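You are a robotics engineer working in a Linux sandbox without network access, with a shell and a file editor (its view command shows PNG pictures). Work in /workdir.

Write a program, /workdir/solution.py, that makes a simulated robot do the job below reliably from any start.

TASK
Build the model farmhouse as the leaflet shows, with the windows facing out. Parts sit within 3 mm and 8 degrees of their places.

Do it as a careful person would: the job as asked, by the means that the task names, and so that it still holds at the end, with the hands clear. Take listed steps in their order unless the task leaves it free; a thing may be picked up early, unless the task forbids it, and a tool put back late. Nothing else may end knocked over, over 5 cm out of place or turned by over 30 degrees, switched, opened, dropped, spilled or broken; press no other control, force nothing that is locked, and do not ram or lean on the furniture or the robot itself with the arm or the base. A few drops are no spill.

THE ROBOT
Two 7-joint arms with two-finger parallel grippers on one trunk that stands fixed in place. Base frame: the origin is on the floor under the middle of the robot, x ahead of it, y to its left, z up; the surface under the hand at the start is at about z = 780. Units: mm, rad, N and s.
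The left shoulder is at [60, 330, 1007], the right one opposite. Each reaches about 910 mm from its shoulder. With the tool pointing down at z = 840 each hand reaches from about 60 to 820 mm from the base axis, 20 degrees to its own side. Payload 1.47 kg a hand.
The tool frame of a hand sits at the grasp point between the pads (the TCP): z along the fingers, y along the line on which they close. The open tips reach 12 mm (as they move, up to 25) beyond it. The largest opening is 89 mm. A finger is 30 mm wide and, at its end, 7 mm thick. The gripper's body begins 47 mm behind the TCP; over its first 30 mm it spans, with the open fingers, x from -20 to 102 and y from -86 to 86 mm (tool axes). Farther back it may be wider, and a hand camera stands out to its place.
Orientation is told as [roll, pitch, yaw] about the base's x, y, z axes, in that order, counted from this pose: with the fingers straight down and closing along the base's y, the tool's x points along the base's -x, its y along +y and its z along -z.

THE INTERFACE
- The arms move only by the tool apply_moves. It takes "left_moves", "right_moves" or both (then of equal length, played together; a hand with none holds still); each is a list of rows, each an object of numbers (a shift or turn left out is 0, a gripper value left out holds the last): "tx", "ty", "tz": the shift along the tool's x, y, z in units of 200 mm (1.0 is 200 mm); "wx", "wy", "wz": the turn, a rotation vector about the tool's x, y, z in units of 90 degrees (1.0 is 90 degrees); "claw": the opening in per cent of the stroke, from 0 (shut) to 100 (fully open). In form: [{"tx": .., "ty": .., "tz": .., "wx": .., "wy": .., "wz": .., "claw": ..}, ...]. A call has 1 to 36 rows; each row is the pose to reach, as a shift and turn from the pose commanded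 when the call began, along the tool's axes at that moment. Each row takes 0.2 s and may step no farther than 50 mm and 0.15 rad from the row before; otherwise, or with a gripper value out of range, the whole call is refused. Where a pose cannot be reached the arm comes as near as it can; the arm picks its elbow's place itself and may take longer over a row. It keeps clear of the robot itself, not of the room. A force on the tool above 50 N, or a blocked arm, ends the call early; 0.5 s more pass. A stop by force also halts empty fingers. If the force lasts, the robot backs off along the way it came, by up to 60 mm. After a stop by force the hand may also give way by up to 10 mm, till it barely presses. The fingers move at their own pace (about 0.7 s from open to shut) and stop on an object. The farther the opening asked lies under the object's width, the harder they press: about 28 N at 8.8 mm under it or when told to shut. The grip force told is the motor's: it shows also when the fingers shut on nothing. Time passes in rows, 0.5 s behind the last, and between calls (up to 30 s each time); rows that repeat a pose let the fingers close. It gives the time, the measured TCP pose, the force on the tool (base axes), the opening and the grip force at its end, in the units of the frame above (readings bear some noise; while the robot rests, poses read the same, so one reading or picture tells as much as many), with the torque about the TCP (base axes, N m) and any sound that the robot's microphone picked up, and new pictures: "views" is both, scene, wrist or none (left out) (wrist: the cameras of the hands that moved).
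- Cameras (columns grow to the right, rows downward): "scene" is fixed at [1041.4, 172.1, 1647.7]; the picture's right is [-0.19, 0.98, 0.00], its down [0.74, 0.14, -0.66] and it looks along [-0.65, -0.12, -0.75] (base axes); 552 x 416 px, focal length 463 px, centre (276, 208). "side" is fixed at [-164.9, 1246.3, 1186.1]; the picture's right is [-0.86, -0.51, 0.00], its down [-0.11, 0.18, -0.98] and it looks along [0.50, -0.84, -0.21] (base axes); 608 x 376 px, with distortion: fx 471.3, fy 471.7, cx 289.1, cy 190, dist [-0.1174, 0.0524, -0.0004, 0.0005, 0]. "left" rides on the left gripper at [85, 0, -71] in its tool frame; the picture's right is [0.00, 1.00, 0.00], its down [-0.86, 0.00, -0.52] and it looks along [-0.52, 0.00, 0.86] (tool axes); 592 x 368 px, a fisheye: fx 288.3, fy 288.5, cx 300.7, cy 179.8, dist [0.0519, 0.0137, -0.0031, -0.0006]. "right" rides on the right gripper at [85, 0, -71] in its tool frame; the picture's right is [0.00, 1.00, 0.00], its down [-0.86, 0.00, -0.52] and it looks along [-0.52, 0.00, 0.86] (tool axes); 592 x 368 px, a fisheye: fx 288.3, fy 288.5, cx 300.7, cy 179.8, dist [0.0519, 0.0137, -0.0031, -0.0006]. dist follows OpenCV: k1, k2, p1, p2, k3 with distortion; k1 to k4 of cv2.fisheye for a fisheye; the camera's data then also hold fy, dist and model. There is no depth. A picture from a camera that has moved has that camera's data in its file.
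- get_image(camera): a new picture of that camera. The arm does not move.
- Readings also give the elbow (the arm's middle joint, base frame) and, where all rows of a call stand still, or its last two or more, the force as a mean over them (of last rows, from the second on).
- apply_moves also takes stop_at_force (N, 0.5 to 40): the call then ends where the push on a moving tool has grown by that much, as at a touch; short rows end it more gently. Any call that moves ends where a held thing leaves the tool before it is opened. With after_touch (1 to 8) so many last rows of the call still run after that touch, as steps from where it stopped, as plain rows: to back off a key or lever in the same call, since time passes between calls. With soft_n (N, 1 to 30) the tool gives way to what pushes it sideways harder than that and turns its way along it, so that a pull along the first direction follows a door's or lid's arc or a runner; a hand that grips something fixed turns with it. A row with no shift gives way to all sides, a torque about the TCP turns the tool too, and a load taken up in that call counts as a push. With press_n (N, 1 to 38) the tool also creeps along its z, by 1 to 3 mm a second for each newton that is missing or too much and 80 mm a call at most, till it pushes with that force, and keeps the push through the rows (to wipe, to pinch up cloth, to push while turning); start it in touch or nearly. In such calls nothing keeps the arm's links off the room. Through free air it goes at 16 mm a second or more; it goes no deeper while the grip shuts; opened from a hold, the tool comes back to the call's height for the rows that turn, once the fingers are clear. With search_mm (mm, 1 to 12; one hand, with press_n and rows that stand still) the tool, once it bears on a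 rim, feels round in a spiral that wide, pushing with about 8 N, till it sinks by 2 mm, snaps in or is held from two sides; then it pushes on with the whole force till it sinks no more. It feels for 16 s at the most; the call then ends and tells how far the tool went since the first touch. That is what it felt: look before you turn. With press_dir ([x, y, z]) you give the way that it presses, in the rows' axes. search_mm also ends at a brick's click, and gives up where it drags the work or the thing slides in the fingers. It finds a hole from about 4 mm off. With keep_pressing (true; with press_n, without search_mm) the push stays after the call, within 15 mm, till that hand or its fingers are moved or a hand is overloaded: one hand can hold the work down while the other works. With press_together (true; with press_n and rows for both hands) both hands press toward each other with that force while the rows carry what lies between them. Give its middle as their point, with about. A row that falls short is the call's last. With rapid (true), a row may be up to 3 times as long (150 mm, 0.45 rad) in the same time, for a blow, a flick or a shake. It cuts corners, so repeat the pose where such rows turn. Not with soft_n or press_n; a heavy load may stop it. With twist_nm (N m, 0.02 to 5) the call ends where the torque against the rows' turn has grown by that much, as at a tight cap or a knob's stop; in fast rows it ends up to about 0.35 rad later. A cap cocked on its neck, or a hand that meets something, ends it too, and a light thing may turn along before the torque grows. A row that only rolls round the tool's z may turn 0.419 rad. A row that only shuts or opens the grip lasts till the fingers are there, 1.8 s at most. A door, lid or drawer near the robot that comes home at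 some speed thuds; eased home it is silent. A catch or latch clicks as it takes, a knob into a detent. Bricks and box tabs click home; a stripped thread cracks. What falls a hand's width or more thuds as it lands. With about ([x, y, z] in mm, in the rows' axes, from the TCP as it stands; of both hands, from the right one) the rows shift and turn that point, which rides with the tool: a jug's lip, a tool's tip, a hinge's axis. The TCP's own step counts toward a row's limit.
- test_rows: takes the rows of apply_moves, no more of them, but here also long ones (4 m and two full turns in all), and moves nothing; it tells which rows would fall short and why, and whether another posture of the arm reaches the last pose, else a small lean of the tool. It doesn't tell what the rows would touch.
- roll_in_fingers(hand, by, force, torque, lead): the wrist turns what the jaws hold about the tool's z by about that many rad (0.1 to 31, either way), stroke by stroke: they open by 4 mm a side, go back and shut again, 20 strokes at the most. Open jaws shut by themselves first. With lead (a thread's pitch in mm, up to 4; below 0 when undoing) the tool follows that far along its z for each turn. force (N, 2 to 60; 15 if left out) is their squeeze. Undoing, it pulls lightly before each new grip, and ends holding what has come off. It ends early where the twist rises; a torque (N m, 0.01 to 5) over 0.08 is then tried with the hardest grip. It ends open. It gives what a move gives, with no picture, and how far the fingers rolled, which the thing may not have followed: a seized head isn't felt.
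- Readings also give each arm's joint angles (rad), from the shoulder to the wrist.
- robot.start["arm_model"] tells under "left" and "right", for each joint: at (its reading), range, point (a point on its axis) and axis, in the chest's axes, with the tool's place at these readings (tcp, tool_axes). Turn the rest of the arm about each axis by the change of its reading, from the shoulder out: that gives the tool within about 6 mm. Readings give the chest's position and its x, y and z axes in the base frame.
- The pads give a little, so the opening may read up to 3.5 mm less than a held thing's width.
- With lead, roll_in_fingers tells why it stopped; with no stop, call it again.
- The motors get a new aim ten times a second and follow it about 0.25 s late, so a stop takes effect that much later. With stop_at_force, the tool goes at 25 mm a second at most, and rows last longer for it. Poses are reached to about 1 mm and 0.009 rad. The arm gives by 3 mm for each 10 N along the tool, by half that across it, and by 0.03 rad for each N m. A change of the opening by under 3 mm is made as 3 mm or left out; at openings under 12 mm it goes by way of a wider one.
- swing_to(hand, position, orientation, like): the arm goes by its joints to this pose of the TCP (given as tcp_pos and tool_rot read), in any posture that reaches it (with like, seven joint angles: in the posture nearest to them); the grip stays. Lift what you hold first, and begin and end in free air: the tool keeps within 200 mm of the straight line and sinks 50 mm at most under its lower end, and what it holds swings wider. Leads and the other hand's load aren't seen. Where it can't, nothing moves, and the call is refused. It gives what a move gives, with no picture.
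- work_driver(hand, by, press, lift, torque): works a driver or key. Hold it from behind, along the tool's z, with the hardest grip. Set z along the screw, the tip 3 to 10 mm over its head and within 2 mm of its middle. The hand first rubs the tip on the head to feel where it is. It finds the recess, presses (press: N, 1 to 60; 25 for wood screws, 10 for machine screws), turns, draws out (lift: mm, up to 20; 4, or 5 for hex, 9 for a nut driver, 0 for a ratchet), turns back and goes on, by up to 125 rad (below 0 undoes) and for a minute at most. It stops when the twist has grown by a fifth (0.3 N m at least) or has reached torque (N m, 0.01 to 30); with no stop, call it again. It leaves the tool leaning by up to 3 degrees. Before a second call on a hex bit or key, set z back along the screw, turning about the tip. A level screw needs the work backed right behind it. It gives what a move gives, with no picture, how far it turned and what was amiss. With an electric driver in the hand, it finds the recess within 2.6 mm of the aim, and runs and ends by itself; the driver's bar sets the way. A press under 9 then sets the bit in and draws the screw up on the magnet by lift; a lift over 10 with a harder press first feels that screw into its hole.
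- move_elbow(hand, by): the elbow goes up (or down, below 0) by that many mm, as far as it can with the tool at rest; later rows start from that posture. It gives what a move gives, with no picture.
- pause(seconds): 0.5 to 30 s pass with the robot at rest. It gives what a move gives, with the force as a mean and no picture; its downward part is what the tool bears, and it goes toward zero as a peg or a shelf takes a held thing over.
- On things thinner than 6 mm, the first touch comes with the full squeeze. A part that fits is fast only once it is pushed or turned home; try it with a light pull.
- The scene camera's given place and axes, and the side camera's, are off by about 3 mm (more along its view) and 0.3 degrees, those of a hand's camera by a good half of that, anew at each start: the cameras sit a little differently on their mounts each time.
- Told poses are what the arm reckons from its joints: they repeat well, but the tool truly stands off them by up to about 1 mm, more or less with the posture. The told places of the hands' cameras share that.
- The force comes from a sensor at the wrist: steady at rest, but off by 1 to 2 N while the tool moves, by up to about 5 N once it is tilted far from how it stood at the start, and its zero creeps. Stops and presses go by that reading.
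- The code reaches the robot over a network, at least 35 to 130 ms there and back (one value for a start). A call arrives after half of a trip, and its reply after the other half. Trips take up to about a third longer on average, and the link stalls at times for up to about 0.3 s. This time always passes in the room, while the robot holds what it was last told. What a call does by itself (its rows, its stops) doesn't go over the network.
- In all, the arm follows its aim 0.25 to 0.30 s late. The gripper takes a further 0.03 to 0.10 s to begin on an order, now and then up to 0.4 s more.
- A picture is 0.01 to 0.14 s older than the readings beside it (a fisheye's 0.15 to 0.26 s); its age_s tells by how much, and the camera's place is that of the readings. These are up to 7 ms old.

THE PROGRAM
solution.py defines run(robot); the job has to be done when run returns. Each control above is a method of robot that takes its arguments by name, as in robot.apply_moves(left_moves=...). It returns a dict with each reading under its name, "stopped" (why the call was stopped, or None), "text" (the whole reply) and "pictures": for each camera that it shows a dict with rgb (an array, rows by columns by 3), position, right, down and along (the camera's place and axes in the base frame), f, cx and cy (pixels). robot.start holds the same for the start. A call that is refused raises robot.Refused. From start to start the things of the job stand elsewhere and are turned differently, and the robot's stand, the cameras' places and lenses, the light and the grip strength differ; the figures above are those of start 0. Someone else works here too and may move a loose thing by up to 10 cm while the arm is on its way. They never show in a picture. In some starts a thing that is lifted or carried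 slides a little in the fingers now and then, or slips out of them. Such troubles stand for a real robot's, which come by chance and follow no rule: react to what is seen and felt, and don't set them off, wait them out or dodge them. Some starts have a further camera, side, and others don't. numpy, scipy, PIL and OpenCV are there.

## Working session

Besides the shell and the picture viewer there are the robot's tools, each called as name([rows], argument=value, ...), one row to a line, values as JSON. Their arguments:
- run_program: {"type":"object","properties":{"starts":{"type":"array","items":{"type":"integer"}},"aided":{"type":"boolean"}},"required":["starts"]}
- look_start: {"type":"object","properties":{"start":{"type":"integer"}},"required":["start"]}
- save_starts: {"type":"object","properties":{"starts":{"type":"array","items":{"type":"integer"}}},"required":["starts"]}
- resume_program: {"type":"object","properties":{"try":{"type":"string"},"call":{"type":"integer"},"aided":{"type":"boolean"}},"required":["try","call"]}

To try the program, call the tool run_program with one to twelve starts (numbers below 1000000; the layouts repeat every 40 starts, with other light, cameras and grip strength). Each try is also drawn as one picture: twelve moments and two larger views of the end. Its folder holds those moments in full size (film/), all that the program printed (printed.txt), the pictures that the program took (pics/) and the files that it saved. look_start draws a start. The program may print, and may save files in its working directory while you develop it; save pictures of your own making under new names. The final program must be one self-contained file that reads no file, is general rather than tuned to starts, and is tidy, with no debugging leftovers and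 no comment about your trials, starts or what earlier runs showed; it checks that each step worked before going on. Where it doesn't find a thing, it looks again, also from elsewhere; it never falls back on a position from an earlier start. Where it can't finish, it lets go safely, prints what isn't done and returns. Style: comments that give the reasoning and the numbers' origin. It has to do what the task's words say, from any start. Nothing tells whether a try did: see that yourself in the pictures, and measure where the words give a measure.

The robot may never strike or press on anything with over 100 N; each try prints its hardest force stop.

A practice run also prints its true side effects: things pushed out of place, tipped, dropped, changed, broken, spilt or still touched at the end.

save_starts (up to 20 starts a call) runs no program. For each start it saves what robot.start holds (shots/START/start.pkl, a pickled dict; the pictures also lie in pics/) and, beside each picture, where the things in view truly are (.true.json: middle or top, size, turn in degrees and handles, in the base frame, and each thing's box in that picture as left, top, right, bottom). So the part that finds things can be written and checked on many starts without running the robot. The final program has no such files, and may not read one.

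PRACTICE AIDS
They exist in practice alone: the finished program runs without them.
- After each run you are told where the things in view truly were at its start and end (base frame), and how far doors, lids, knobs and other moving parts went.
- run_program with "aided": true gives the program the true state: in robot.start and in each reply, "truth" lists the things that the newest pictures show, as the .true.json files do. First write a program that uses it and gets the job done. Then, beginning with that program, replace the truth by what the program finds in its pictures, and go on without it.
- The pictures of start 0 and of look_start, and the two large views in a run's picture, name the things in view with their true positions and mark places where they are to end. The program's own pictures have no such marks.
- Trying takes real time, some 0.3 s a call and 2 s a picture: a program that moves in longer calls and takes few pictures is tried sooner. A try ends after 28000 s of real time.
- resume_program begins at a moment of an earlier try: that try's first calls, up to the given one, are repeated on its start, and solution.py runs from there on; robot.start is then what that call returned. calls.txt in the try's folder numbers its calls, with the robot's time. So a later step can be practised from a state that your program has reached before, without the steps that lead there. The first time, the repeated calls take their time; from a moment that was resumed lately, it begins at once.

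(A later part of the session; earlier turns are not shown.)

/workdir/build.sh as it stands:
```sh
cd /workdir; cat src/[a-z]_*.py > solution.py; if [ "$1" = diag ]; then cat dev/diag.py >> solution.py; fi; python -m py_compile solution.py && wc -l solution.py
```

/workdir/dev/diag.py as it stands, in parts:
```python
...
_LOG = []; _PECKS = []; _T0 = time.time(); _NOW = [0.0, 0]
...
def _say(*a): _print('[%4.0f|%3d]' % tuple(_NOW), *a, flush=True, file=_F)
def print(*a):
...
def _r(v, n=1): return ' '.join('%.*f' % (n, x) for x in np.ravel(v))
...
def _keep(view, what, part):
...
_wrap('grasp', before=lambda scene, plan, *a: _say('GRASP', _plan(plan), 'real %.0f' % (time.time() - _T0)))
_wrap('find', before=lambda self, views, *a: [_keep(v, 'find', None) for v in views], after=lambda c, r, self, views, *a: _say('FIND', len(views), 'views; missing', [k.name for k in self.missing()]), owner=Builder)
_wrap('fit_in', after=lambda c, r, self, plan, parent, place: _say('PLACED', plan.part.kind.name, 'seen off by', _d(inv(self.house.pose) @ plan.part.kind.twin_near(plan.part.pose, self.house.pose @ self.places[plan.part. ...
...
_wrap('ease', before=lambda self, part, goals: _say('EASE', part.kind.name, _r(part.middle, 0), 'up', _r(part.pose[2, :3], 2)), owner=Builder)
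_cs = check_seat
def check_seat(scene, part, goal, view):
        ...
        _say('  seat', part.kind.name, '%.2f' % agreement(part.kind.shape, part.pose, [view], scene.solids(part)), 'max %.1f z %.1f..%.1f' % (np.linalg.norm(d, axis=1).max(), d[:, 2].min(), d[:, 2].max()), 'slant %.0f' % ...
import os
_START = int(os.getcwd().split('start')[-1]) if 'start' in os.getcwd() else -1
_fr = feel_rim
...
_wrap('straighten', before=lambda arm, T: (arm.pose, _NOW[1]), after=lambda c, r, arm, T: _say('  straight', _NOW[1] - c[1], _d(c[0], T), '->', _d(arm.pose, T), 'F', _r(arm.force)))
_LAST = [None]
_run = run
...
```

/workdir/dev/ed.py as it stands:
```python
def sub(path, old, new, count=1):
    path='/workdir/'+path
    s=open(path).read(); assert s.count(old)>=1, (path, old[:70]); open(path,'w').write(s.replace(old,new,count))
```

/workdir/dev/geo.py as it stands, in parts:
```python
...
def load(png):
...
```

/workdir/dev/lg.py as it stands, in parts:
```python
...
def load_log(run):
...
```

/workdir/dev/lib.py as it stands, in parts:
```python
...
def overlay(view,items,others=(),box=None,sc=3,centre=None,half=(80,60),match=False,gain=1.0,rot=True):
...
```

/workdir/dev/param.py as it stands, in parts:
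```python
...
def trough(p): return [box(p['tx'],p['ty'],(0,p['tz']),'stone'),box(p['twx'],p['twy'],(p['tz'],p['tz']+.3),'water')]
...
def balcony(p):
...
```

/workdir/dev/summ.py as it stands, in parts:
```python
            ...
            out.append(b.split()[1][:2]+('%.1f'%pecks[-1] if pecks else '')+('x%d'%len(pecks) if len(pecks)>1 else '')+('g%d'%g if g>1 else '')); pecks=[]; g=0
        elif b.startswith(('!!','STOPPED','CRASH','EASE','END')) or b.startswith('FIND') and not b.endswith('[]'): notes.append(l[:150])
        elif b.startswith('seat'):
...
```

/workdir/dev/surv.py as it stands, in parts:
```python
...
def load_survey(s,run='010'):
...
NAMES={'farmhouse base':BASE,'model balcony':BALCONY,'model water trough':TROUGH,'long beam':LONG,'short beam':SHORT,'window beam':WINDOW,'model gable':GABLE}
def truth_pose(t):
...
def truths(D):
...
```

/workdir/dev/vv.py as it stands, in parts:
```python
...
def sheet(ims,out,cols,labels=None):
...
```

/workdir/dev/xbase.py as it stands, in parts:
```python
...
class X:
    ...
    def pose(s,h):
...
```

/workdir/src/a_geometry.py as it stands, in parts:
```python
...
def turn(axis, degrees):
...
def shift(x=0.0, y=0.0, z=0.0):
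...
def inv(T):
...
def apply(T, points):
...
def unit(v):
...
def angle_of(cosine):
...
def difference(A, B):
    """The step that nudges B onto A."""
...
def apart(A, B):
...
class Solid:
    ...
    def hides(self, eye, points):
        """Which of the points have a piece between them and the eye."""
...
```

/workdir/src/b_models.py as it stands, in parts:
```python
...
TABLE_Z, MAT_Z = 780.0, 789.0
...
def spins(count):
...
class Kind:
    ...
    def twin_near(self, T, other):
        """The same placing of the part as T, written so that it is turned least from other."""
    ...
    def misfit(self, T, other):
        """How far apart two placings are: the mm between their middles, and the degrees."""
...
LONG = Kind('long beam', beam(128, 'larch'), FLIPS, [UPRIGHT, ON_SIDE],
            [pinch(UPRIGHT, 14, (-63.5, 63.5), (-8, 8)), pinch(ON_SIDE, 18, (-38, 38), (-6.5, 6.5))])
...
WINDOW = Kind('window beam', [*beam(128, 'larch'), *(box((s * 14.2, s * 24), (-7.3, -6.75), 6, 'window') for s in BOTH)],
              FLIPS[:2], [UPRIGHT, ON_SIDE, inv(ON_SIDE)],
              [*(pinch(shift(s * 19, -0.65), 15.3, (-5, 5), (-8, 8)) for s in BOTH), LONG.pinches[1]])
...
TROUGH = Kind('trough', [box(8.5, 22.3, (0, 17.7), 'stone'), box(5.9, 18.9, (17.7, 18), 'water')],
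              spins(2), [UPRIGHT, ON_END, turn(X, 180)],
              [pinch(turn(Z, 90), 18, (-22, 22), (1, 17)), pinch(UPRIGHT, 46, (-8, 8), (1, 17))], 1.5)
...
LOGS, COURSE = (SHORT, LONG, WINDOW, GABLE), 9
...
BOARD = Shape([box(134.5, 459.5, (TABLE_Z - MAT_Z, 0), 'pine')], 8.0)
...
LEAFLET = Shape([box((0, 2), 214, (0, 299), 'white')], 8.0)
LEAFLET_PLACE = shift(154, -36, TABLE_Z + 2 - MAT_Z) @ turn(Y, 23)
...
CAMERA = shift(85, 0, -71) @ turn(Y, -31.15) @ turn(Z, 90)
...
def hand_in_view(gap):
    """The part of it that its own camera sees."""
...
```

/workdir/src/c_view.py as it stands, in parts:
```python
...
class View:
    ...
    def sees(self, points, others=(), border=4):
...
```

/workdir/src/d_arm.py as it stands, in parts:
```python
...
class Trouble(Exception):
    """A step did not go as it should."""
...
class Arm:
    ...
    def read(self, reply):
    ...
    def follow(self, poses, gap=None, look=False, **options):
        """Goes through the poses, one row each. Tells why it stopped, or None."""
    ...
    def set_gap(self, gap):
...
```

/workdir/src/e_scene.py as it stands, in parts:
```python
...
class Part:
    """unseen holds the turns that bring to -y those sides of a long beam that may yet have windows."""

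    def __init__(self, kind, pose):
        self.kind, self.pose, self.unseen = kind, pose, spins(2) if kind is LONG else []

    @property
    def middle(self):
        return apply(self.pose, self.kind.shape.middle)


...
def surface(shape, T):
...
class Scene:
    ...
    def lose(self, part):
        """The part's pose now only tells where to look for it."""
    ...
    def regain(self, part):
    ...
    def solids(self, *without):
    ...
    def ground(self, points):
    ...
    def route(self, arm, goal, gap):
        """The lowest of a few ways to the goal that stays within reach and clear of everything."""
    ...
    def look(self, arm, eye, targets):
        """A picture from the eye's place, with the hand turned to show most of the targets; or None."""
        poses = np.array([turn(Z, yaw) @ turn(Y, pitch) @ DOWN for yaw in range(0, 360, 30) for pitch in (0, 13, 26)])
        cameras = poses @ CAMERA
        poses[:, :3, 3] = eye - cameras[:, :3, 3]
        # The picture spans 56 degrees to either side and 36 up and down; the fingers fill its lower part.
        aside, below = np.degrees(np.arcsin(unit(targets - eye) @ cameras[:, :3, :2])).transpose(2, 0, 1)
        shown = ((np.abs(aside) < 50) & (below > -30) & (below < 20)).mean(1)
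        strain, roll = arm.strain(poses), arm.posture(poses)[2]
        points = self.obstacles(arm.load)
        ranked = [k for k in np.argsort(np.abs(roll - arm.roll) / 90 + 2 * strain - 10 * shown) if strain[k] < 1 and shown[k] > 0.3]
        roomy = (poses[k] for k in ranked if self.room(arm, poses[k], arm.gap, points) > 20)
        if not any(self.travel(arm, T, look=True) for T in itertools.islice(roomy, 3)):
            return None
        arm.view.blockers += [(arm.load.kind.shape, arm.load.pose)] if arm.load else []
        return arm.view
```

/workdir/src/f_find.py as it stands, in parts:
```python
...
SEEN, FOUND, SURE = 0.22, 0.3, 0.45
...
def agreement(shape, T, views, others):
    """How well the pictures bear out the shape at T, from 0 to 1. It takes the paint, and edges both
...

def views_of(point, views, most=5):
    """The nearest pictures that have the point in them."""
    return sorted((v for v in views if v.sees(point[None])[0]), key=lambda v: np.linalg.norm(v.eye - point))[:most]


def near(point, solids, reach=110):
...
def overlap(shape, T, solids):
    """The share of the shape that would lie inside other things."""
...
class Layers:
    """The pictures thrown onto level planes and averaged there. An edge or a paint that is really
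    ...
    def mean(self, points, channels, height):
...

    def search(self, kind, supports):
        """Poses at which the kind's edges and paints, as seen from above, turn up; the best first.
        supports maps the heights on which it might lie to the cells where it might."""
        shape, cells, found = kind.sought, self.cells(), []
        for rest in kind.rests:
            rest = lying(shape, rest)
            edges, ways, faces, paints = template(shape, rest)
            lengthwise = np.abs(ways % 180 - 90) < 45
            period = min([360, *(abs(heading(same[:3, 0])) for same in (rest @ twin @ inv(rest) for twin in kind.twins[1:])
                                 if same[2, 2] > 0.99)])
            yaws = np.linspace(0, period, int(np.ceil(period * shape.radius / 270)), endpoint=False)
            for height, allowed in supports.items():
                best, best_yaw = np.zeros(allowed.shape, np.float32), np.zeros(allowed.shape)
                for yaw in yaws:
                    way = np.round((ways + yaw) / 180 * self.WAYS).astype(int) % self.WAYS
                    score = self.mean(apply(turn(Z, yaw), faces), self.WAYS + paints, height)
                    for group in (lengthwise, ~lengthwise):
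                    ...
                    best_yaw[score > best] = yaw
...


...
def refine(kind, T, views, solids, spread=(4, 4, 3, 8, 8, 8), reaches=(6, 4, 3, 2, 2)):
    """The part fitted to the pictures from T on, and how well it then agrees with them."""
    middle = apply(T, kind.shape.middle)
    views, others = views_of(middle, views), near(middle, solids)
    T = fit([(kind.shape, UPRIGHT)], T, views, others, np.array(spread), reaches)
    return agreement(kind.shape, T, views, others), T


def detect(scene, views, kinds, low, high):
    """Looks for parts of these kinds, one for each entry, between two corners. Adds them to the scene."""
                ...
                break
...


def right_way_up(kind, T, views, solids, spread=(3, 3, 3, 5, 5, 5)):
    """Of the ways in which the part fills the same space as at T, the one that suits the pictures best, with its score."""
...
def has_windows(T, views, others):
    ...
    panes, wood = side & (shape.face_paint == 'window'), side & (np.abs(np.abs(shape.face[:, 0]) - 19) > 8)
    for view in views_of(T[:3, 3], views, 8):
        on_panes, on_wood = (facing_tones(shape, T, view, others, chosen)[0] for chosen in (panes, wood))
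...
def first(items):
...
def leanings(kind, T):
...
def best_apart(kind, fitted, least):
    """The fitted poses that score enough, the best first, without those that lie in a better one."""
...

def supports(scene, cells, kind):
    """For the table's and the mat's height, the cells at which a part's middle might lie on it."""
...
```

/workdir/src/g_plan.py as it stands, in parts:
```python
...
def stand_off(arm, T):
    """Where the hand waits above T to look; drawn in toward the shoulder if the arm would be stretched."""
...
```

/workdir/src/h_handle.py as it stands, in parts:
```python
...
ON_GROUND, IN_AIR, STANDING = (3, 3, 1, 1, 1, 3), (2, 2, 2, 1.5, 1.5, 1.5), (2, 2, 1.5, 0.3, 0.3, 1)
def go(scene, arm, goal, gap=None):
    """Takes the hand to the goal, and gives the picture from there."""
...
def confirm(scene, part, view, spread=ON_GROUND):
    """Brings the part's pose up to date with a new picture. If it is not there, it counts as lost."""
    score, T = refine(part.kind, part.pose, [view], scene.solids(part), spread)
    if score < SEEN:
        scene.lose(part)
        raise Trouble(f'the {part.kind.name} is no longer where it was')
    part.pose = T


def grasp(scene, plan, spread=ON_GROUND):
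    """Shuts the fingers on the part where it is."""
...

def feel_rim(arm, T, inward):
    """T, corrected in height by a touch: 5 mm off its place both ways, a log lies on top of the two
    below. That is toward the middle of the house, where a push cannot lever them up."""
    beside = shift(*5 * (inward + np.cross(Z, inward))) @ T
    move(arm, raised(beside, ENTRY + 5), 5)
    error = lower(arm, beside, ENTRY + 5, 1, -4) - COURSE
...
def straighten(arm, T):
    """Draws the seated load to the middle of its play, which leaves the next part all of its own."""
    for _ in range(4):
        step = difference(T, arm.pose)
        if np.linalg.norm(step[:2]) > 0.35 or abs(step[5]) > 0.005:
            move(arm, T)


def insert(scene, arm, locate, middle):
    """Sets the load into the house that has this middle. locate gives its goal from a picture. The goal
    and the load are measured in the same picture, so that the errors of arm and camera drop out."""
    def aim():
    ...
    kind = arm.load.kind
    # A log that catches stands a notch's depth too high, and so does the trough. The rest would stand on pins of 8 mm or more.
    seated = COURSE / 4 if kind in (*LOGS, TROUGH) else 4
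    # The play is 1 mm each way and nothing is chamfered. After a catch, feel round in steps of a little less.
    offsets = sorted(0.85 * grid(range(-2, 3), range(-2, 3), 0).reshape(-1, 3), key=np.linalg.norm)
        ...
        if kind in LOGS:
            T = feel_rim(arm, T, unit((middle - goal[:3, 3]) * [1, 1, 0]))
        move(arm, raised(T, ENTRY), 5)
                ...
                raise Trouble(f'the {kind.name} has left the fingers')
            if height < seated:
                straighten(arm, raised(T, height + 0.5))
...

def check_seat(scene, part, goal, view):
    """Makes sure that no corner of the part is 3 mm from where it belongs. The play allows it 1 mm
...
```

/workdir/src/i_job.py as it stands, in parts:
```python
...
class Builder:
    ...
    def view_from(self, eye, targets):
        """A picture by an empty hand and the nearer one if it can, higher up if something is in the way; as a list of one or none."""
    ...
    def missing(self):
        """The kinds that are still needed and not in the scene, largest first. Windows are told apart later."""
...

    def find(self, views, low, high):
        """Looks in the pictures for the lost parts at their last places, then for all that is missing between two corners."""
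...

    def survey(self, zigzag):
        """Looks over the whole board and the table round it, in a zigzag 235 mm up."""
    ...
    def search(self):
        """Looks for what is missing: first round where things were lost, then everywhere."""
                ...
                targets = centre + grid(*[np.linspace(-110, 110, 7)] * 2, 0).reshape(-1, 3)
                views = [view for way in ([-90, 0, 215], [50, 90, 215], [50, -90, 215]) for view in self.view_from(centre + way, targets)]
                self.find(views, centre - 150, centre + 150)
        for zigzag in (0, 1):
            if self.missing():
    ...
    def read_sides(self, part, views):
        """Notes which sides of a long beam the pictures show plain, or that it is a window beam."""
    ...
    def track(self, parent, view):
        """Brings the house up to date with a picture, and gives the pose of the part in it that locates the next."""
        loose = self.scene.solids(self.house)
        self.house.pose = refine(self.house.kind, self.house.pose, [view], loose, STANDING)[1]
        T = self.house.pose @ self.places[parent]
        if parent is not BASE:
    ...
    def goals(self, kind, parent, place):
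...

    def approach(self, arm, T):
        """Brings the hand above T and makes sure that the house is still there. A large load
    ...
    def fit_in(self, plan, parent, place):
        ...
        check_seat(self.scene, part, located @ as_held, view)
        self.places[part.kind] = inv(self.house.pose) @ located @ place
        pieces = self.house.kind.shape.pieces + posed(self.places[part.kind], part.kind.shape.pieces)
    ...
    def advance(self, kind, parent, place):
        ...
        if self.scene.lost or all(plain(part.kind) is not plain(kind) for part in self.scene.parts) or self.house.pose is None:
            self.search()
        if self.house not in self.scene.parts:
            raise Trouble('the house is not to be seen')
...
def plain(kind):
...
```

View /tmp/a.png

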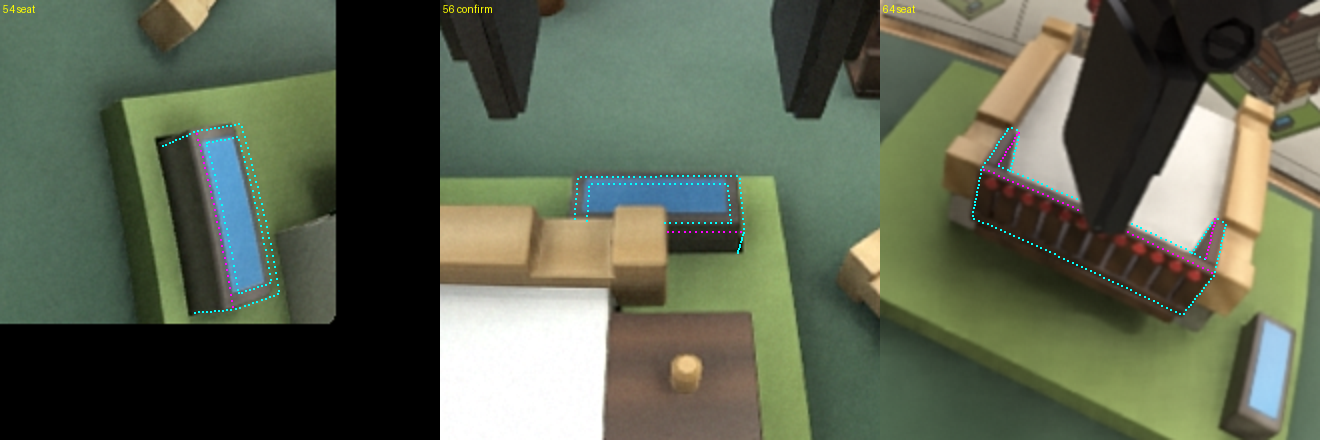

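```bash
cd /workdir/dev && rm -f /tmp/a.png && cat > /tmp/v.py <<'E'
import sys; sys.path.insert(0,'/workdir/dev')
from lg import *
L=load_log('016_start13'); ims=[];lab=[]
for call in (63,89,117):
    es=[e for e in L if e.call==call and e.what=='find']; sc=es[0].scene; views=[e.view for e in es]
    if es[0].lost: P=es[0].lost[0][1]
    s,T=refine(TROUGH,P,views,sc.solids()); print(call,len(views),s,difference(T,P).round(1),overlap(TROUGH.shape,T,sc.solids()),[round(refine(TROUGH,P,[v],sc.solids())[0],2) for v in views])
    if call==63: ims+=[overlay(v,[(TROUGH.shape,T)],sc.solids(),centre=T[:3,3],half=(60,60),sc=3) for v in views]
T=shift(575,-464,800); v=views_of(T[:3,3],views)[0]; ims.append(overlay(v,[],centre=T[:3,3],half=(60,60),sc=3))
sheet(ims,'/tmp/a.png',4,['']*4)
L=load_log('016_start1'); print([(e.call,e.what,e.name) for e in L if 430<e.call<460])
E
python /tmp/v.py; cut -c1-130 ../runs/016_start1/diag.txt | grep -B4 -A22 "house is no longer"
```

```text
63 3 0.30431781943179875 [-0.9 -1.4 -1.  -0.1  0.1 -0. ] 0.23076923076923078 [np.float64(0.37), np.float64(0.34), np.float64(0.36)]
89 12 0.3613751955243651 [-0.2  0.7 -0.3  0.1  0.   0. ] 0.1581196581196581 [np.float64(0.32), np.float64(0.26), np.float64(0.3), np.float64(0.32), np.float64(0.39), np.float64(0.0), np.float64(0.46), np.float64(0.0), np.float64(0.11), np.float64(0.0), np.float64(0.0), np.float64(0.0)]
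117 12 0.3788093578282673 [ 0.  -0.5 -0.5  0.1  0.  -0. ] 0.17094017094017094 [np.float64(0.37), np.float64(0.25), np.float64(0.3), np.float64(0.27), np.float64(0.0), np.float64(0.46), np.float64(0.0), np.float64(0.0), np.float64(0.15), np.float64(0.0), np.float64(0.0), np.float64(0.0)]
[(431, 'track', 'house'), (431, 'seat', 'gable'), (433, 'confirm', 'roof'), (459, 'find', None), (459, 'find', None), (459, 'find', None)]
[ 788|431] PLACED gable seen off by 0.1 0.6 -0.3 / 0.8 0.1 0.4 house 460.6 -141.5 789.3 -90.4
[ 788|431] GRASP right roof at 506 -488 819 cost 1.1 gap 24 tilt 15/15 lean 0 tip 0 2 34 -> 461 -142 901 real 1001
[ 794|433]   confirm roof 0.53 0.7 0.3 0.7 / -0.3 -0.2 -0.1
[ 798|435]   lower 0.3 off -0.4 0.3 0.0 / -0.4 -0.1 0.1 F 0.0 0.4 -0.2 -
[ 810|441] !! the house is no longer where it was
[ 819|446]   test_rows: left hand would fall short: row 5, 6, 7, 8, 9, 10, 11, 12, 13, 14, 15, 16, 17, 18, 19, 20, 21, 22, 23, 24,
[ 819|447]   test_rows: left hand would fall short: row 6, 7, 8, 9, 10, 11, 12, 13, 14, 15, 16, 17, 18, 19, 20, 21, 22, 23, 24, 25
[ 819|448]   test_rows: left hand would fall short: row 1, 2, 3, 4, 5, 6, 7, 8, 9, 10, 11, 12, 13, 14, 15, 16, 17, 18, 19, 20, 21,
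[ 819|449]   test_rows: left hand would fall short: row 31 (row 31: joint 1 at its end (1 is at the shoulder); short by 28.0 mm an
[ 819|450]   test_rows: left hand would fall short: row 2, 3, 4, 5, 6, 7, 8, 9, 10, 11, 12, 13, 14, 15, 16, 17, 18, 19, 20, 21, 22
[ 819|451]   test_rows: left hand would fall short: row 31 (row 31: joint 1 at its end (1 is at the shoulder); short by 28.0 mm an
[ 819|452]   test_rows: left hand would fall short: row 31 (row 31: joint 1 at its end (1 is at the shoulder); short by 31.0 mm an
[ 819|453]   test_rows: left hand would fall short: row 1, 2, 3, 4, 5, 6, 7, 8, 9, 10, 11, 12, 13, 14, 15, 16, 17, 18, 19, 20, 21,
[ 819|454]   test_rows: left hand would fall short: row 32, 33 (row 32: joint 1 at its end (1 is at the shoulder); short by 9.0 mm
[ 836|459] FIND 3 views; missing []
[ 846|463]   load 0.53 -0.2 -0.0 0.5 / 0.2 -0.0 0.0 gap 16.0
[ 851|465]   lower 0.3 off 0.4 0.3 0.0 / 0.1 0.1 -0.1 F -0.4 -0.1 0.4 stopped in row 13
[ 856|469]   confirm roof 0.57 0.5 0.3 -0.3 / 0.3 0.0 0.1
[ 861|471] GRASP left roof at 430 67 820 cost 0.9 gap 24 tilt 0/0 lean 0 tip 0 0 35 -> 462 -142 900 real 1089
[ 865|473]   confirm roof 0.73 0.1 -0.9 0.5 / -0.1 0.2 0.1
[ 870|475]   lower -0.3 off 0.2 -0.3 0.0 / 0.0 -0.0 -0.0 F 0.1 -0.6 -0.2 -
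[ 878|479]   load 0.65 -0.2 0.0 -0.1 / -0.1 -0.0 0.0 gap 16.0
[ 878|479]   track 0.35 0.0 -0.0 0.4 / 0.0 0.0 -0.0
[ 880|480]   load 0.64 -0.1 -0.0 0.1 / -0.0 0.0 -0.0 gap 16.0
[ 880|480]   track 0.39 -0.1 0.1 -0.5 / -0.1 0.2 -0.0
[ 886|482]   peck -0.3 tool-xy 0.3 0.1 yaw -0.1 row 16
[ 886|482]   straight 0 0.3 -0.1 -0.5 / -0.0 -0.1 -0.1 -> 0.3 -0.1 -0.5 / -0.0 -0.1 -0.1 F -0.2 -0.3 0.0
```

```bash
cd /workdir && rm -f /tmp/a.png && ls runs/016_start1/pics | grep -E "^(43[6-9]|44[01]|479)" ; python - <<'E'
import glob,sys
sys.path.insert(0,'dev')
from vv import sheet
from PIL import Image
f=sorted(glob.glob('runs/016_start1/pics/43[6-9]*.png')+glob.glob('runs/016_start1/pics/44[01]*.png')+glob.glob('runs/016_start1/pics/479*.png'))
print(f)
sheet([Image.open(x).rotate(180).resize((444,276)) for x in f],'/tmp/a.png',3,[x[-14:] for x in f])
E
grep -nE "^ *(43[6-9]|44[01])\b" runs/016_start1/calls.txt | cut -c1-100; ls runs/016_start1/pics | wc -l
```

```text
437_right.json
437_right.png
438_right.json
438_right.png
479_right.json
479_right.png
['runs/016_start1/pics/437_right.png', 'runs/016_start1/pics/438_right.png', 'runs/016_start1/pics/479_right.png']
436:436 799.7 s apply_moves
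437:437 801.1 s apply_moves
438:438 801.3 s test_rows
439:439 808.0 s apply_moves
440:440 808.2 s test_rows
441:441 810.3 s apply_moves
228
```

```bash
cd /workdir && rm -f /tmp/a.png && cat runs/016_start1/pics/437_right.json | head -c 400; echo; python - <<'E'
import glob,sys,json
import numpy as np
sys.path.insert(0,'dev')
from vv import sheet
from PIL import Image
f=sorted(glob.glob('runs/016_start1/pics/*right.json'))
pos=[np.array(json.load(open(x))['position']) for x in f]
k=max(i for i,p in enumerate(pos) if p[1]<-400 and p[2]<1000 and i<len(f)-12)
for i in range(k-6,min(k+6,len(f))): print(f[i][-14:],pos[i])
E
```

```text
{"position": [424.5, -84.4, 1066.0], "right": [1.0, -0.0027, -0.0001], "down": [-0.0026, -0.9627, 0.2705], "along": [-0.0008, -0.2705, -0.9627], "f": 288.3, "cx": 300.7, "cy": 179.8, "fy": 288.5, "dist": [0.0519, 0.0137, -0.0031, -0.0006], "model": "fisheye", "age_s": 0.238}
438_right.json [ 424.5  -64.9 1039.9]
452_right.json [ 300.2 -142.6 1038.9]
454_right.json [ 311.  -459.6  962.5]
460_right.json [ 496.3  -83.6 1065.3]
461_right.json [ 497.2  -84.1 1037.1]
477_right.json [ 372.1 -142.2 1036.9]
479_right.json [ 611.5 -494.6  946.3]
485_right.json [ 358.  -142.5 1057.2]
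487_right.json [ 357.2 -280.7 1102. ]
510_right.json [429.4 170.7 948.5]
516_right.json [428.2 171.6 947.4]
559_right.json [ 485.4 -231.5  965.9]
```

```bash
cd /workdir && rm -f /tmp/a.png && ls runs/016_start1/pics/*left.png | tail -12 | xargs -n1 basename | tr '\n' ' '; python - <<'E'
import glob,sys,json
sys.path.insert(0,'dev')
from vv import sheet
from PIL import Image
f=['runs/016_start1/pics/%s.png'%n for n in ('485_right','487_right')]
sheet([Image.open(x).rotate(180) for x in f],'/tmp/a.png',2,[x[-14:] for x in f])
E
```

```text
338_left.png 491_left.png 504_left.png 506_left.png 520_left.png 527_left.png 528_left.png 535_left.png 537_left.png 543_left.png 544_left.png 555_left.png 
```

View /tmp/a.png

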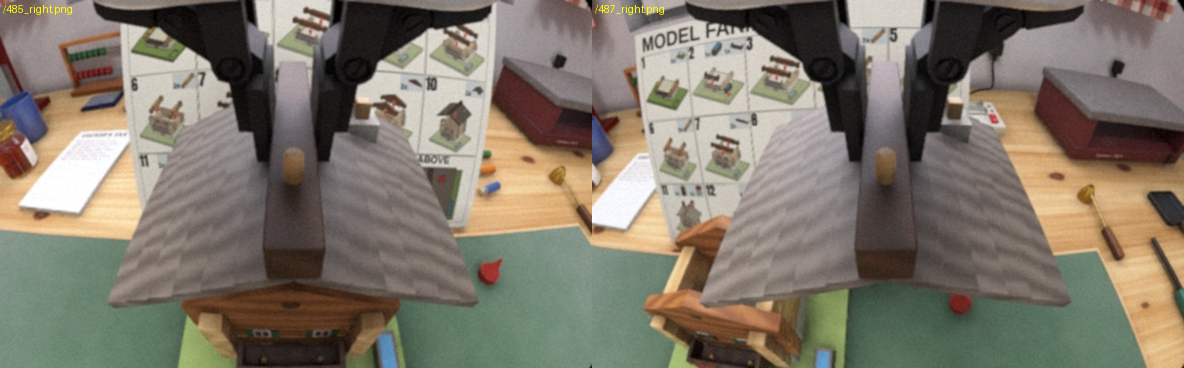

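```bash
cd /workdir && python - <<'E'
import sys; sys.path.insert(0,'dev')
from ed import sub
F='src/f_find.py'
sub(F,'''def views_of(point, views, most=5):
    """The nearest pictures that have the point in them."""
    return sorted((v for v in views if v.sees(point[None])[0]), key=lambda v: np.linalg.norm(v.eye - point))[:most]
''','''def views_of(shape, T, views, most=5):
    """The pictures that show the shape at T nearest and most fully."""
    points = apply(T, shape.face[::len(shape.face) // 16])
    worth = {view: view.sees(points).mean() / np.linalg.norm(view.eye - points.mean(0)) for view in views}
    return sorted(filter(worth.get, views), key=worth.get, reverse=True)[:most]
''')
sub(F,'''    middle = apply(T, kind.shape.middle)
    views, others = views_of(middle, views), near(middle, solids)
''','''    views, others = views_of(kind.shape, T, views), near(apply(T, kind.shape.middle), solids)
''')
sub(F,"views_of(T[:3, 3], views, 8)","views_of(shape, T, views, 8)")
sub(F,'''    def search(self, kind, supports):
        """Poses at which the kind's edges and paints, as seen from above, turn up; the best first.
        supports maps the heights on which it might lie to the cells where it might."""
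        shape, cells, found = kind.sought, self.cells(), []
        for rest in kind.rests:
''','''    def search(self, kind, rests, supports):
        """Poses at which the kind's edges and paints, as seen from above, turn up; the best first.
        supports maps the heights on which it might lie to the cells where it might."""
        shape, cells, found = kind.sought, self.cells(), []
        for rest in rests:
''')
s=open(F).read()
a=s.index("def detect("); b=s.index("def right_way_up(")
s=s[:a]+'''def detect(scene, layers, kind, wanted, last_places, fallen):
    """The poses of up to so many parts of this kind. One that has fallen may lie or lean on other things."""
    views, solids, tried = layers.views, scene.solids(), []
    # A part that was left in the house may seem to reach a little into it.
    fitted = [item for item in (refine(kind, T, views, solids) for T in last_places) if overlap(kind.shape, item[1], solids) < 0.4]
    rests = [*kind.rests, *(propped(kind) if fallen else ())]
    for _, T in layers.search(kind, rests, supports(scene, layers.cells(), kind, fallen)):
        sure = len(tried) >= 3 + 2 * wanted + 10 * fallen and len(best_apart(kind, fitted, SURE)) >= wanted
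        if sure or len(tried) >= 12 + 5 * wanted + 30 * fallen:
            break
        repeated = any(np.linalg.norm(T[:3, 3] - U[:3, 3]) < 12 and apart(kind.twin_near(T, U), U)[1] < 20 - 8 * fallen for U in tried)
        if not repeated and overlap(kind.shape, T, solids) < 0.1:
            tried.append(T)
            score, T = refine(kind, T, views, solids)
            # A part that has slid off the rim leans, which the level template does not.
            if 0.25 * SURE < score < SURE:
                score, T = max((score, T), *(refine(kind, U, views, solids) for U in leanings(kind, tried[-1])), key=first)
            if overlap(kind.shape, T, solids) < 0.1:
                fitted.append((score, T))
    return [right_way_up(kind, T, views, solids)[1] for T in best_apart(kind, fitted, FOUND)[:wanted]]


def propped(kind):
    """The ways in which a part may lie with one end raised on something."""
    ways = []
    for rest in kind.rests:
        size = np.ptp(apply(rest, kind.shape.corners), axis=0)
        for axis, length in ((Y, size[0]), (X, size[1])):
            for angle in (14, -14, 28, -28, 42, -42) if length > 60 else ():
                T = turn(axis, angle) @ rest
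                if all(((T @ kind.twins)[:, 2, :3] @ U[2, :3]).max() < 0.999 for U in ways):
                    ways.append(T)
    return ways


'''+s[b:]
a=s.index("def supports(")
s=s[:a]+'''def supports(scene, cells, kind, fallen):
    """For each height at which a part's lowest point might be, the cells at which its middle might."""
    on_board = (scene.ground(cells) == MAT_Z).astype(np.uint8)
    # The table ends 25 mm before the board, and nothing lies behind the leaflet.
    x, y = np.moveaxis(apply(inv(scene.board), cells)[..., :2], -1, 0)
    free = (x > BOARD.low[0] - 25) & ~((x > LEAFLET_PLACE[0, 3]) & (np.abs(y - LEAFLET_PLACE[1, 3]) < LEAFLET.high[1]))
    low, high = free & (cv2.erode(on_board, np.ones((5, 5))) == 0), free & (cv2.dilate(on_board, np.ones((21, 21))) > 0)
    found = {TABLE_Z: low, (TABLE_Z + MAT_Z) / 2: low & high, MAT_Z: high}
    if fallen:
        points = np.vstack([np.zeros((0, 3)), *(surface(part.kind.shape, part.pose) for part in scene.parts)])
        index = np.round((points[:, :2] - cells[0, 0, :2]) / Layers.CELL).astype(int)
        inside, tops = ((index >= 0) & (index < free.shape)).all(1), np.zeros(free.shape)
        np.maximum.at(tops, tuple(index[inside].T), points[inside, 2])
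        tops = ndimage.maximum_filter(tops, 15)
        found.update({height: free & (tops > height - 3) for height in np.arange(MAT_Z + Layers.STEP, tops.max() + 3, Layers.STEP)})
    return found
'''
open(F,'w').write(s)

E='src/e_scene.py'
sub(E,'''    """unseen holds the turns that bring to -y those sides of a long beam that may yet have windows."""

    def __init__(self, kind, pose):
        self.kind, self.pose, self.unseen = kind, pose, spins(2) if kind is LONG else []
''','''    """unseen holds the turns that bring to -y those sides of a long beam that may yet have windows.
    A part is trusted once a search has found it where one poor picture failed to show it."""

    def __init__(self, kind, pose):
        self.kind, self.pose, self.unseen, self.trusted = kind, pose, spins(2) if kind is LONG else [], False
''')
sub(E,"for pitch in (0, 13, 26)])","for pitch in (-13, 0, 13, 26)])")
sub(E,'''        shown = ((np.abs(aside) < 50) & (below > -30) & (below < 20)).mean(1)
''','''        hidden = np.array([hand_in_view(round(arm.gap)).hides(CAMERA[:3, 3], apply(inv(T), targets)) for T in poses])
        shown = ((~hidden & (np.abs(aside) < 50) & (below > -30) & (below < 20)) * (1 - (aside / 110) ** 2)).mean(1)
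''')

H='src/h_handle.py'
sub(H,'''    score, T = refine(part.kind, part.pose, [view], scene.solids(part), spread)
    if score < SEEN:
        scene.lose(part)
        raise Trouble(f'the {part.kind.name} is no longer where it was')
    part.pose = T
''','''    score, T = refine(part.kind, part.pose, [view], scene.solids(part), spread)
    if score > SEEN:
        part.pose = T
    elif not part.trusted:
        scene.lose(part)
        raise Trouble(f'the {part.kind.name} is no longer where it was')
    part.trusted = False
''')
sub(H,'''def feel_rim(arm, T, inward):
    """T, corrected in height by a touch: 5 mm off its place both ways, a log lies on top of the two
    below. That is toward the middle of the house, where a push cannot lever them up."""
    beside = shift(*5 * (inward + np.cross(Z, inward))) @ T
''','''def feel_rim(arm, T, house):
    """T, corrected in height by a touch: off its place both ways, a log lies on top of the two below.
    It goes 5 mm inward, where a push cannot lever them up, and 9 mm along, away from the balcony."""
    inward = -np.round(unit(apply(inv(house) @ T @ arm.grip, np.zeros(3))[:2]))
    beside = shift(*house[:3, :2] @ (5 * inward + 9 * np.abs(inward[::-1]))) @ T
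''')
sub(H,'''    for _ in range(4):
        step = difference(T, arm.pose)
        if np.linalg.norm(step[:2]) > 0.35 or abs(step[5]) > 0.005:
''','''    for _ in range(3):
        step = difference(T, arm.pose)
        if np.abs(step[:2]).max() > 0.45 or abs(step[5]) > 0.007:
''')
sub(H,'''def insert(scene, arm, locate, middle):
    """Sets the load into the house that has this middle. locate gives its goal from a picture. The goal
    and the load are measured in the same picture, so that the errors of arm and camera drop out."""''','''def insert(scene, arm, house, locate):
    """Sets the load into the house. locate gives its goal from a picture. The goal and the load are
    measured in the same picture, so that the errors of arm and camera drop out."""''')
sub(H,"T = feel_rim(arm, T, unit((middle - goal[:3, 3]) * [1, 1, 0]))","T = feel_rim(arm, T, house.pose)")
sub(H,'''    # A log that catches stands a notch's depth too high, and so does the trough. The rest would stand on pins of 8 mm or more.
    seated = COURSE / 4 if kind in (*LOGS, TROUGH) else 4
''','')
sub(H,"if height < seated:","if height < catch_height(kind) / 2:")
sub(H,'''def feel_rim(''','''def catch_height(kind):
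    """How much too high a part stands that has caught: by a notch or the trough's pit, else by a pin."""
    return COURSE / 2 if kind in (*LOGS, TROUGH) else 8


def feel_rim(''')
s=open(H).read()
a=s.index("def check_seat(")
s=s[:a]+'''def is_seated(scene, part, goal, view):
    """Whether the picture shows every corner of the part much nearer its place than a catch would leave it.
    The play allows it 1 mm sideways, so the fit is told that anything more is rather a matter of height."""
    shape = part.kind.shape
    angle = np.degrees(0.7 / shape.radius)
    fits = [refine(part.kind, T, [view], scene.solids(part), (0.7, 0.7, 2, 3 * angle, 3 * angle, angle))
            for T in (goal, part.pose, shift(z=catch_height(part.kind)) @ goal)]
    score, T = max(fits, key=first)
    if score > SEEN:
        part.pose = T
    off = np.linalg.norm(apply(T, shape.corners) - apply(goal, shape.corners), axis=1).max()
    return score > SEEN and off < min(0.67 * catch_height(part.kind), 4)
'''
open(H,'w').write(s)

J='src/i_job.py'
s=open(J).read()
a=s.index("    def find(self"); b=s.index("    def survey(")
s=s[:a]+'''    def find(self, views, low, high, fallen=False):
        """Looks in the pictures for all that is missing between two corners."""
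        scene, layers = self.scene, Layers(views, low, high)
        for kind, count in collections.Counter(self.missing()).items():
            lost = [part for part in scene.lost if plain(part.kind) is kind]
            for T in detect(scene, layers, kind, count, [part.pose for part in lost], fallen and bool(lost)):
                part = next((part for part in lost if max(kind.misfit(T, part.pose)) < 4), None)
                if part:
                    part.pose, part.trusted = kind.twin_near(T, part.pose), True
                    scene.regain(part)
                else:
                    scene.parts.append(Part(kind, T))
        self.house = next((part for part in scene.parts if part.kind is self.house.kind), self.house)
        scene.lost = [part for part in scene.lost if plain(part.kind) in self.missing()]
        for part in scene.parts:
            self.read_sides(part, views)

'''+s[b:]
open(J,'w').write(s)
sub(J,'''                views = [view for way in ([-90, 0, 215], [50, 90, 215], [50, -90, 215]) for view in self.view_from(centre + way, targets)]
                self.find(views, centre - 150, centre + 150)
''','''                ways = sorted(([-95, 0, 215], [-30, 95, 215], [-30, -95, 215], [75, 60, 215], [75, -60, 215]), key=lambda way: way[1])
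                # Over the house the camera has to stand higher, to see what may lie on it.
                beside_house = np.linalg.norm((self.house.middle - centre)[:2]) < 200 and part is not self.house
                eye = centre + beside_house * max(self.house.kind.shape.high[2] - 70, 0) * Z
                views = [view for way in ways for view in self.view_from(eye + way, targets)]
                self.find(views, centre - 150, centre + 150, fallen=part is not self.house)
''')
sub(J,'''        self.house.pose = refine(self.house.kind, self.house.pose, [view], loose, STANDING)[1]
        T = self.house.pose''','''        score, T = refine(self.house.kind, self.house.pose, [view], loose, STANDING)
        if score > SEEN / 2:
            self.house.pose = T
        T = self.house.pose''')
s=open(J).read()
a=s.index("    def approach(self"); b=s.index("        self.places[part.kind] = inv(")
s=s[:a]+'''    def side_views(self, arm, part):
        """Pictures across the part's length and from about 45 degrees, where an end that stands too high shows."""
        size = part.kind.shape.high - part.kind.shape.low
        across = part.pose[:3, np.argmin(size[:2])] if size[:2].max() > 40 else unit(arm.pose[:3, 0] * [1, 1, 0])
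        ways = sorted((across, -across), key=lambda way: way @ (self.house.middle - part.middle + 150 * X))
        for (out, up), way in itertools.product(((125, 125), (95, 150), (60, 190)), ways):
            view = self.scene.look(arm, part.middle + out * way + up * Z, surface(part.kind.shape, part.pose)[::20])
            if view:
                yield view

    def fit_in(self, plan, parent, place):
        """Carries the load to the house, sets it in, and checks that it sits there."""
        arm, part = plan.arm, plan.part
        as_held = place @ part.kind.twins[np.argmin([apart(plan.goal, T)[1] for T in self.goals(part.kind, parent, place)])]
        confirm(self.scene, self.house, go(self.scene, arm, stand_off(arm, plan.goal @ inv(arm.grip))), STANDING)
        insert(self.scene, arm, self.house, lambda view: self.track(parent, view) @ as_held)
        # The touch has told that it is seated, so one poor picture does not count against it.
        for view in itertools.islice(self.side_views(arm, part), 3):
            located = self.track(parent, view)
            if is_seated(self.scene, part, located @ as_held, view):
                break
        else:
            self.scene.lose(part)
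            raise Trouble(f'the {part.kind.name} does not sit in its place')
'''+s[b:]
open(J,'w').write(s)
sub(J,'''            self.search()
            raise Trouble(f'no way was found''','''            # What was taken for the part may be something else, so look again.
            for part in parts + doubtful:
                self.scene.lose(part)
            raise Trouble(f'no way was found''')

d=open('dev/diag.py').read()
a=d.index("_cs = check_seat"); b=d.index("import os\n")
d=d[:a]+'''_cs = is_seated
def is_seated(scene, part, goal, view):
    _keep(view, 'seat', part); _LOG[-1]['goal'] = goal
    r = _cs(scene, part, goal, view)
    c = part.kind.shape.corners; d = apply(part.pose, c) - apply(goal, c)
    _say('  seat' if r else '!! seat', part.kind.name, '%.2f' % agreement(part.kind.shape, part.pose, [view], scene.solids(part)), 'max %.1f z %.1f..%.1f' % (np.linalg.norm(d, axis=1).max(), d[:, 2].min(), d[:, 2].max()), 'slant %.0f' % angle_of(unit(view.eye - part.middle)[2]))
    return r
_dt = detect
def detect(scene, layers, kind, wanted, last, fallen):
    t = time.process_time(); r = _dt(scene, layers, kind, wanted, last, fallen)
    if last: _say('DETECT', kind.name, 'cpu %.0f' % (time.process_time() - t), *['%.2f at %s up %s' % (refine(kind, T, layers.views, scene.solids())[0], _r(apply(T, kind.shape.middle), 0), _r(T[2, :3], 2)) for T in r])
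    return r
'''+d[b:]
d=d.replace("before=lambda self, views, *a: [_keep(v, 'find', None) for v in views], after=lambda c, r, self, views, *a:","before=lambda self, views, *a, **k: [_keep(v, 'find', None) for v in views], after=lambda c, r, self, views, *a, **k:")
d=d.replace("_LAST = [None]",'''_DROP = set(range(20)) if _START >= 1000 else set()
_RNG = np.random.default_rng(max(_START, 0))
_fi = Builder.fit_in
def _fit_in(self, plan, parent, place):
    step = 20 - len(self.wanted); arm = plan.arm
    if step in _DROP and _RNG.random() < 0.5:
        _DROP.remove(step)
        poses = self.scene.route(arm, stand_off(arm, plan.goal @ inv(arm.grip)), arm.gap)
        if poses is not None:
            arm.follow(poses[:max(1, int(len(poses) * _RNG.uniform(0.4, 1.05)))])
            _say('!! FORCED DROP', plan.part.kind.name, _r(plan.part.middle, 0), 'house', _r(self.house.middle, 0))
            arm.set_gap(arm.width + 6); arm.set_gap(arm.width - 6)
            raise Trouble('dropped')
    return _fi(self, plan, parent, place)
Builder.fit_in = _fit_in
_LAST = [None]''')
open('dev/diag.py','w').write(d)
sub('dev/summ.py',"'EASE','END'","'EASE','END','DETECT'")
E
bash build.sh diag; cat dev/surv.py | head -50
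```

```text
1948 solution.py
import sys; sys.path.insert(0,'/workdir/dev')
from lib import *
import json,os
SURV=[1,2,3,6,11,17,19,22,24,26]
def load_survey(s,run='010'):
    D=pickle.load(open(f'/workdir/runs/{run}_start{s}/survey.pkl','rb'))
    class R: start=pickle.load(open(f'/workdir/shots/{s}/start.pkl','rb'))
    arms={h:Arm(R,h) for h in('left','right')}; D['board']=find_board([a.view for a in arms.values()])
    cast={h:mat_tone(a.view,D['board']) for h,a in arms.items()}
    return [View(l['pic'],l['pose']@CAMERA@l['mount'],[(hand_in_view(round(l['gap'])),l['pose'])],cast[l['hand']]) for l in D['log']],D
NAMES={'farmhouse base':BASE,'model balcony':BALCONY,'model water trough':TROUGH,'long beam':LONG,'short beam':SHORT,'window beam':WINDOW,'model gable':GABLE}
def truth_pose(t):
    k=NAMES[t['name']]; T=shift(*t['centre'])@turn(Z,t['yaw'])
    if t['tilt']>80: T=T@ON_SIDE
    return k,T@shift(*-k.shape.middle)
def truths(D):
    out={}
    for L in D['truth']:
        for t in L or []: out[(t['name'],tuple(t['centre']))]=t
    return list(out.values())
```

```bash
cd /workdir/dev && cat > tfind.py <<'E'
from surv import *
for s in map(int,sys.argv[1:]):
    views,D=load_survey(s); t=time.time()
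    class R: start=pickle.load(open(f'/workdir/shots/{s}/start.pkl','rb'))
    b=Builder(R); b.scene=Scene(D['board']); B=D['board']
    b.find(views,B[:3,3]-[170,580,0],B[:3,3]+[250,580,0]); errs=[]
    for tr in truths(D):
        if tr['name'] not in NAMES: continue
        k,T=truth_pose(tr); c=[p for p in b.scene.parts if plain(p.kind) is plain(k)]
        if not c: errs.append((99,tr['name'])); continue
        p=min(c,key=lambda p:np.linalg.norm(p.middle-tr['centre'])); errs.append((round(np.linalg.norm(p.middle-tr['centre']),1),tr['name'][:12]))
    sc=sorted((round(refine(p.kind,p.pose,views,b.scene.solids(p))[0],2),p.kind.name) for p in b.scene.parts)
    print(s,'missing',[k.name for k in b.missing()],'worst',[(float(a),n) for a,n in sorted(errs)[-2:]],'low',[(float(a),n) for a,n in sc[:3]],'win',sum(p.kind is WINDOW for p in b.scene.parts),'%.0fs'%(time.time()-t))
E
(python tfind.py 1 2 3 6 11 > /tmp/o1 &  python tfind.py 17 19 22 24 26 > /tmp/o2; wait); cat /tmp/o1 /tmp/o2
```

```text
1 missing [] worst [(2.1, 'model water '), (2.2, 'model gable')] low [(0.39, 'turret'), (0.41, 'trough'), (0.42, 'balcony')] win 2 36s
2 missing [] worst [(2.0, 'short beam'), (2.1, 'short beam')] low [(0.42, 'window beam'), (0.43, 'long beam'), (0.45, 'balcony')] win 1 33s
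3 missing [] worst [(1.4, 'short beam'), (1.6, 'short beam')] low [(0.39, 'window beam'), (0.4, 'trough'), (0.41, 'short beam')] win 2 43s
6 missing [] worst [(1.3, 'window beam'), (1.5, 'model balcon')] low [(0.43, 'short beam'), (0.43, 'turret'), (0.43, 'window beam')] win 2 39s
11 missing [] worst [(0.8, 'model gable'), (1.6, 'short beam')] low [(0.39, 'turret'), (0.46, 'window beam'), (0.49, 'window beam')] win 2 27s
17 missing [] worst [(1.6, 'model balcon'), (1.6, 'model gable')] low [(0.38, 'turret'), (0.39, 'balcony'), (0.4, 'long beam')] win 2 34s
19 missing [] worst [(1.6, 'short beam'), (1.6, 'window beam')] low [(0.45, 'turret'), (0.47, 'trough'), (0.52, 'window beam')] win 1 28s
22 missing [] worst [(0.8, 'model gable'), (0.8, 'window beam')] low [(0.42, 'long beam'), (0.46, 'window beam'), (0.48, 'short beam')] win 2 36s
24 missing [] worst [(2.4, 'short beam'), (2.6, 'window beam')] low [(0.37, 'short beam'), (0.42, 'long beam'), (0.42, 'turret')] win 1 39s
26 missing [] worst [(0.9, 'short beam'), (0.9, 'window beam')] low [(0.38, 'turret'), (0.47, 'window beam'), (0.49, 'window beam')] win 2 33s
```

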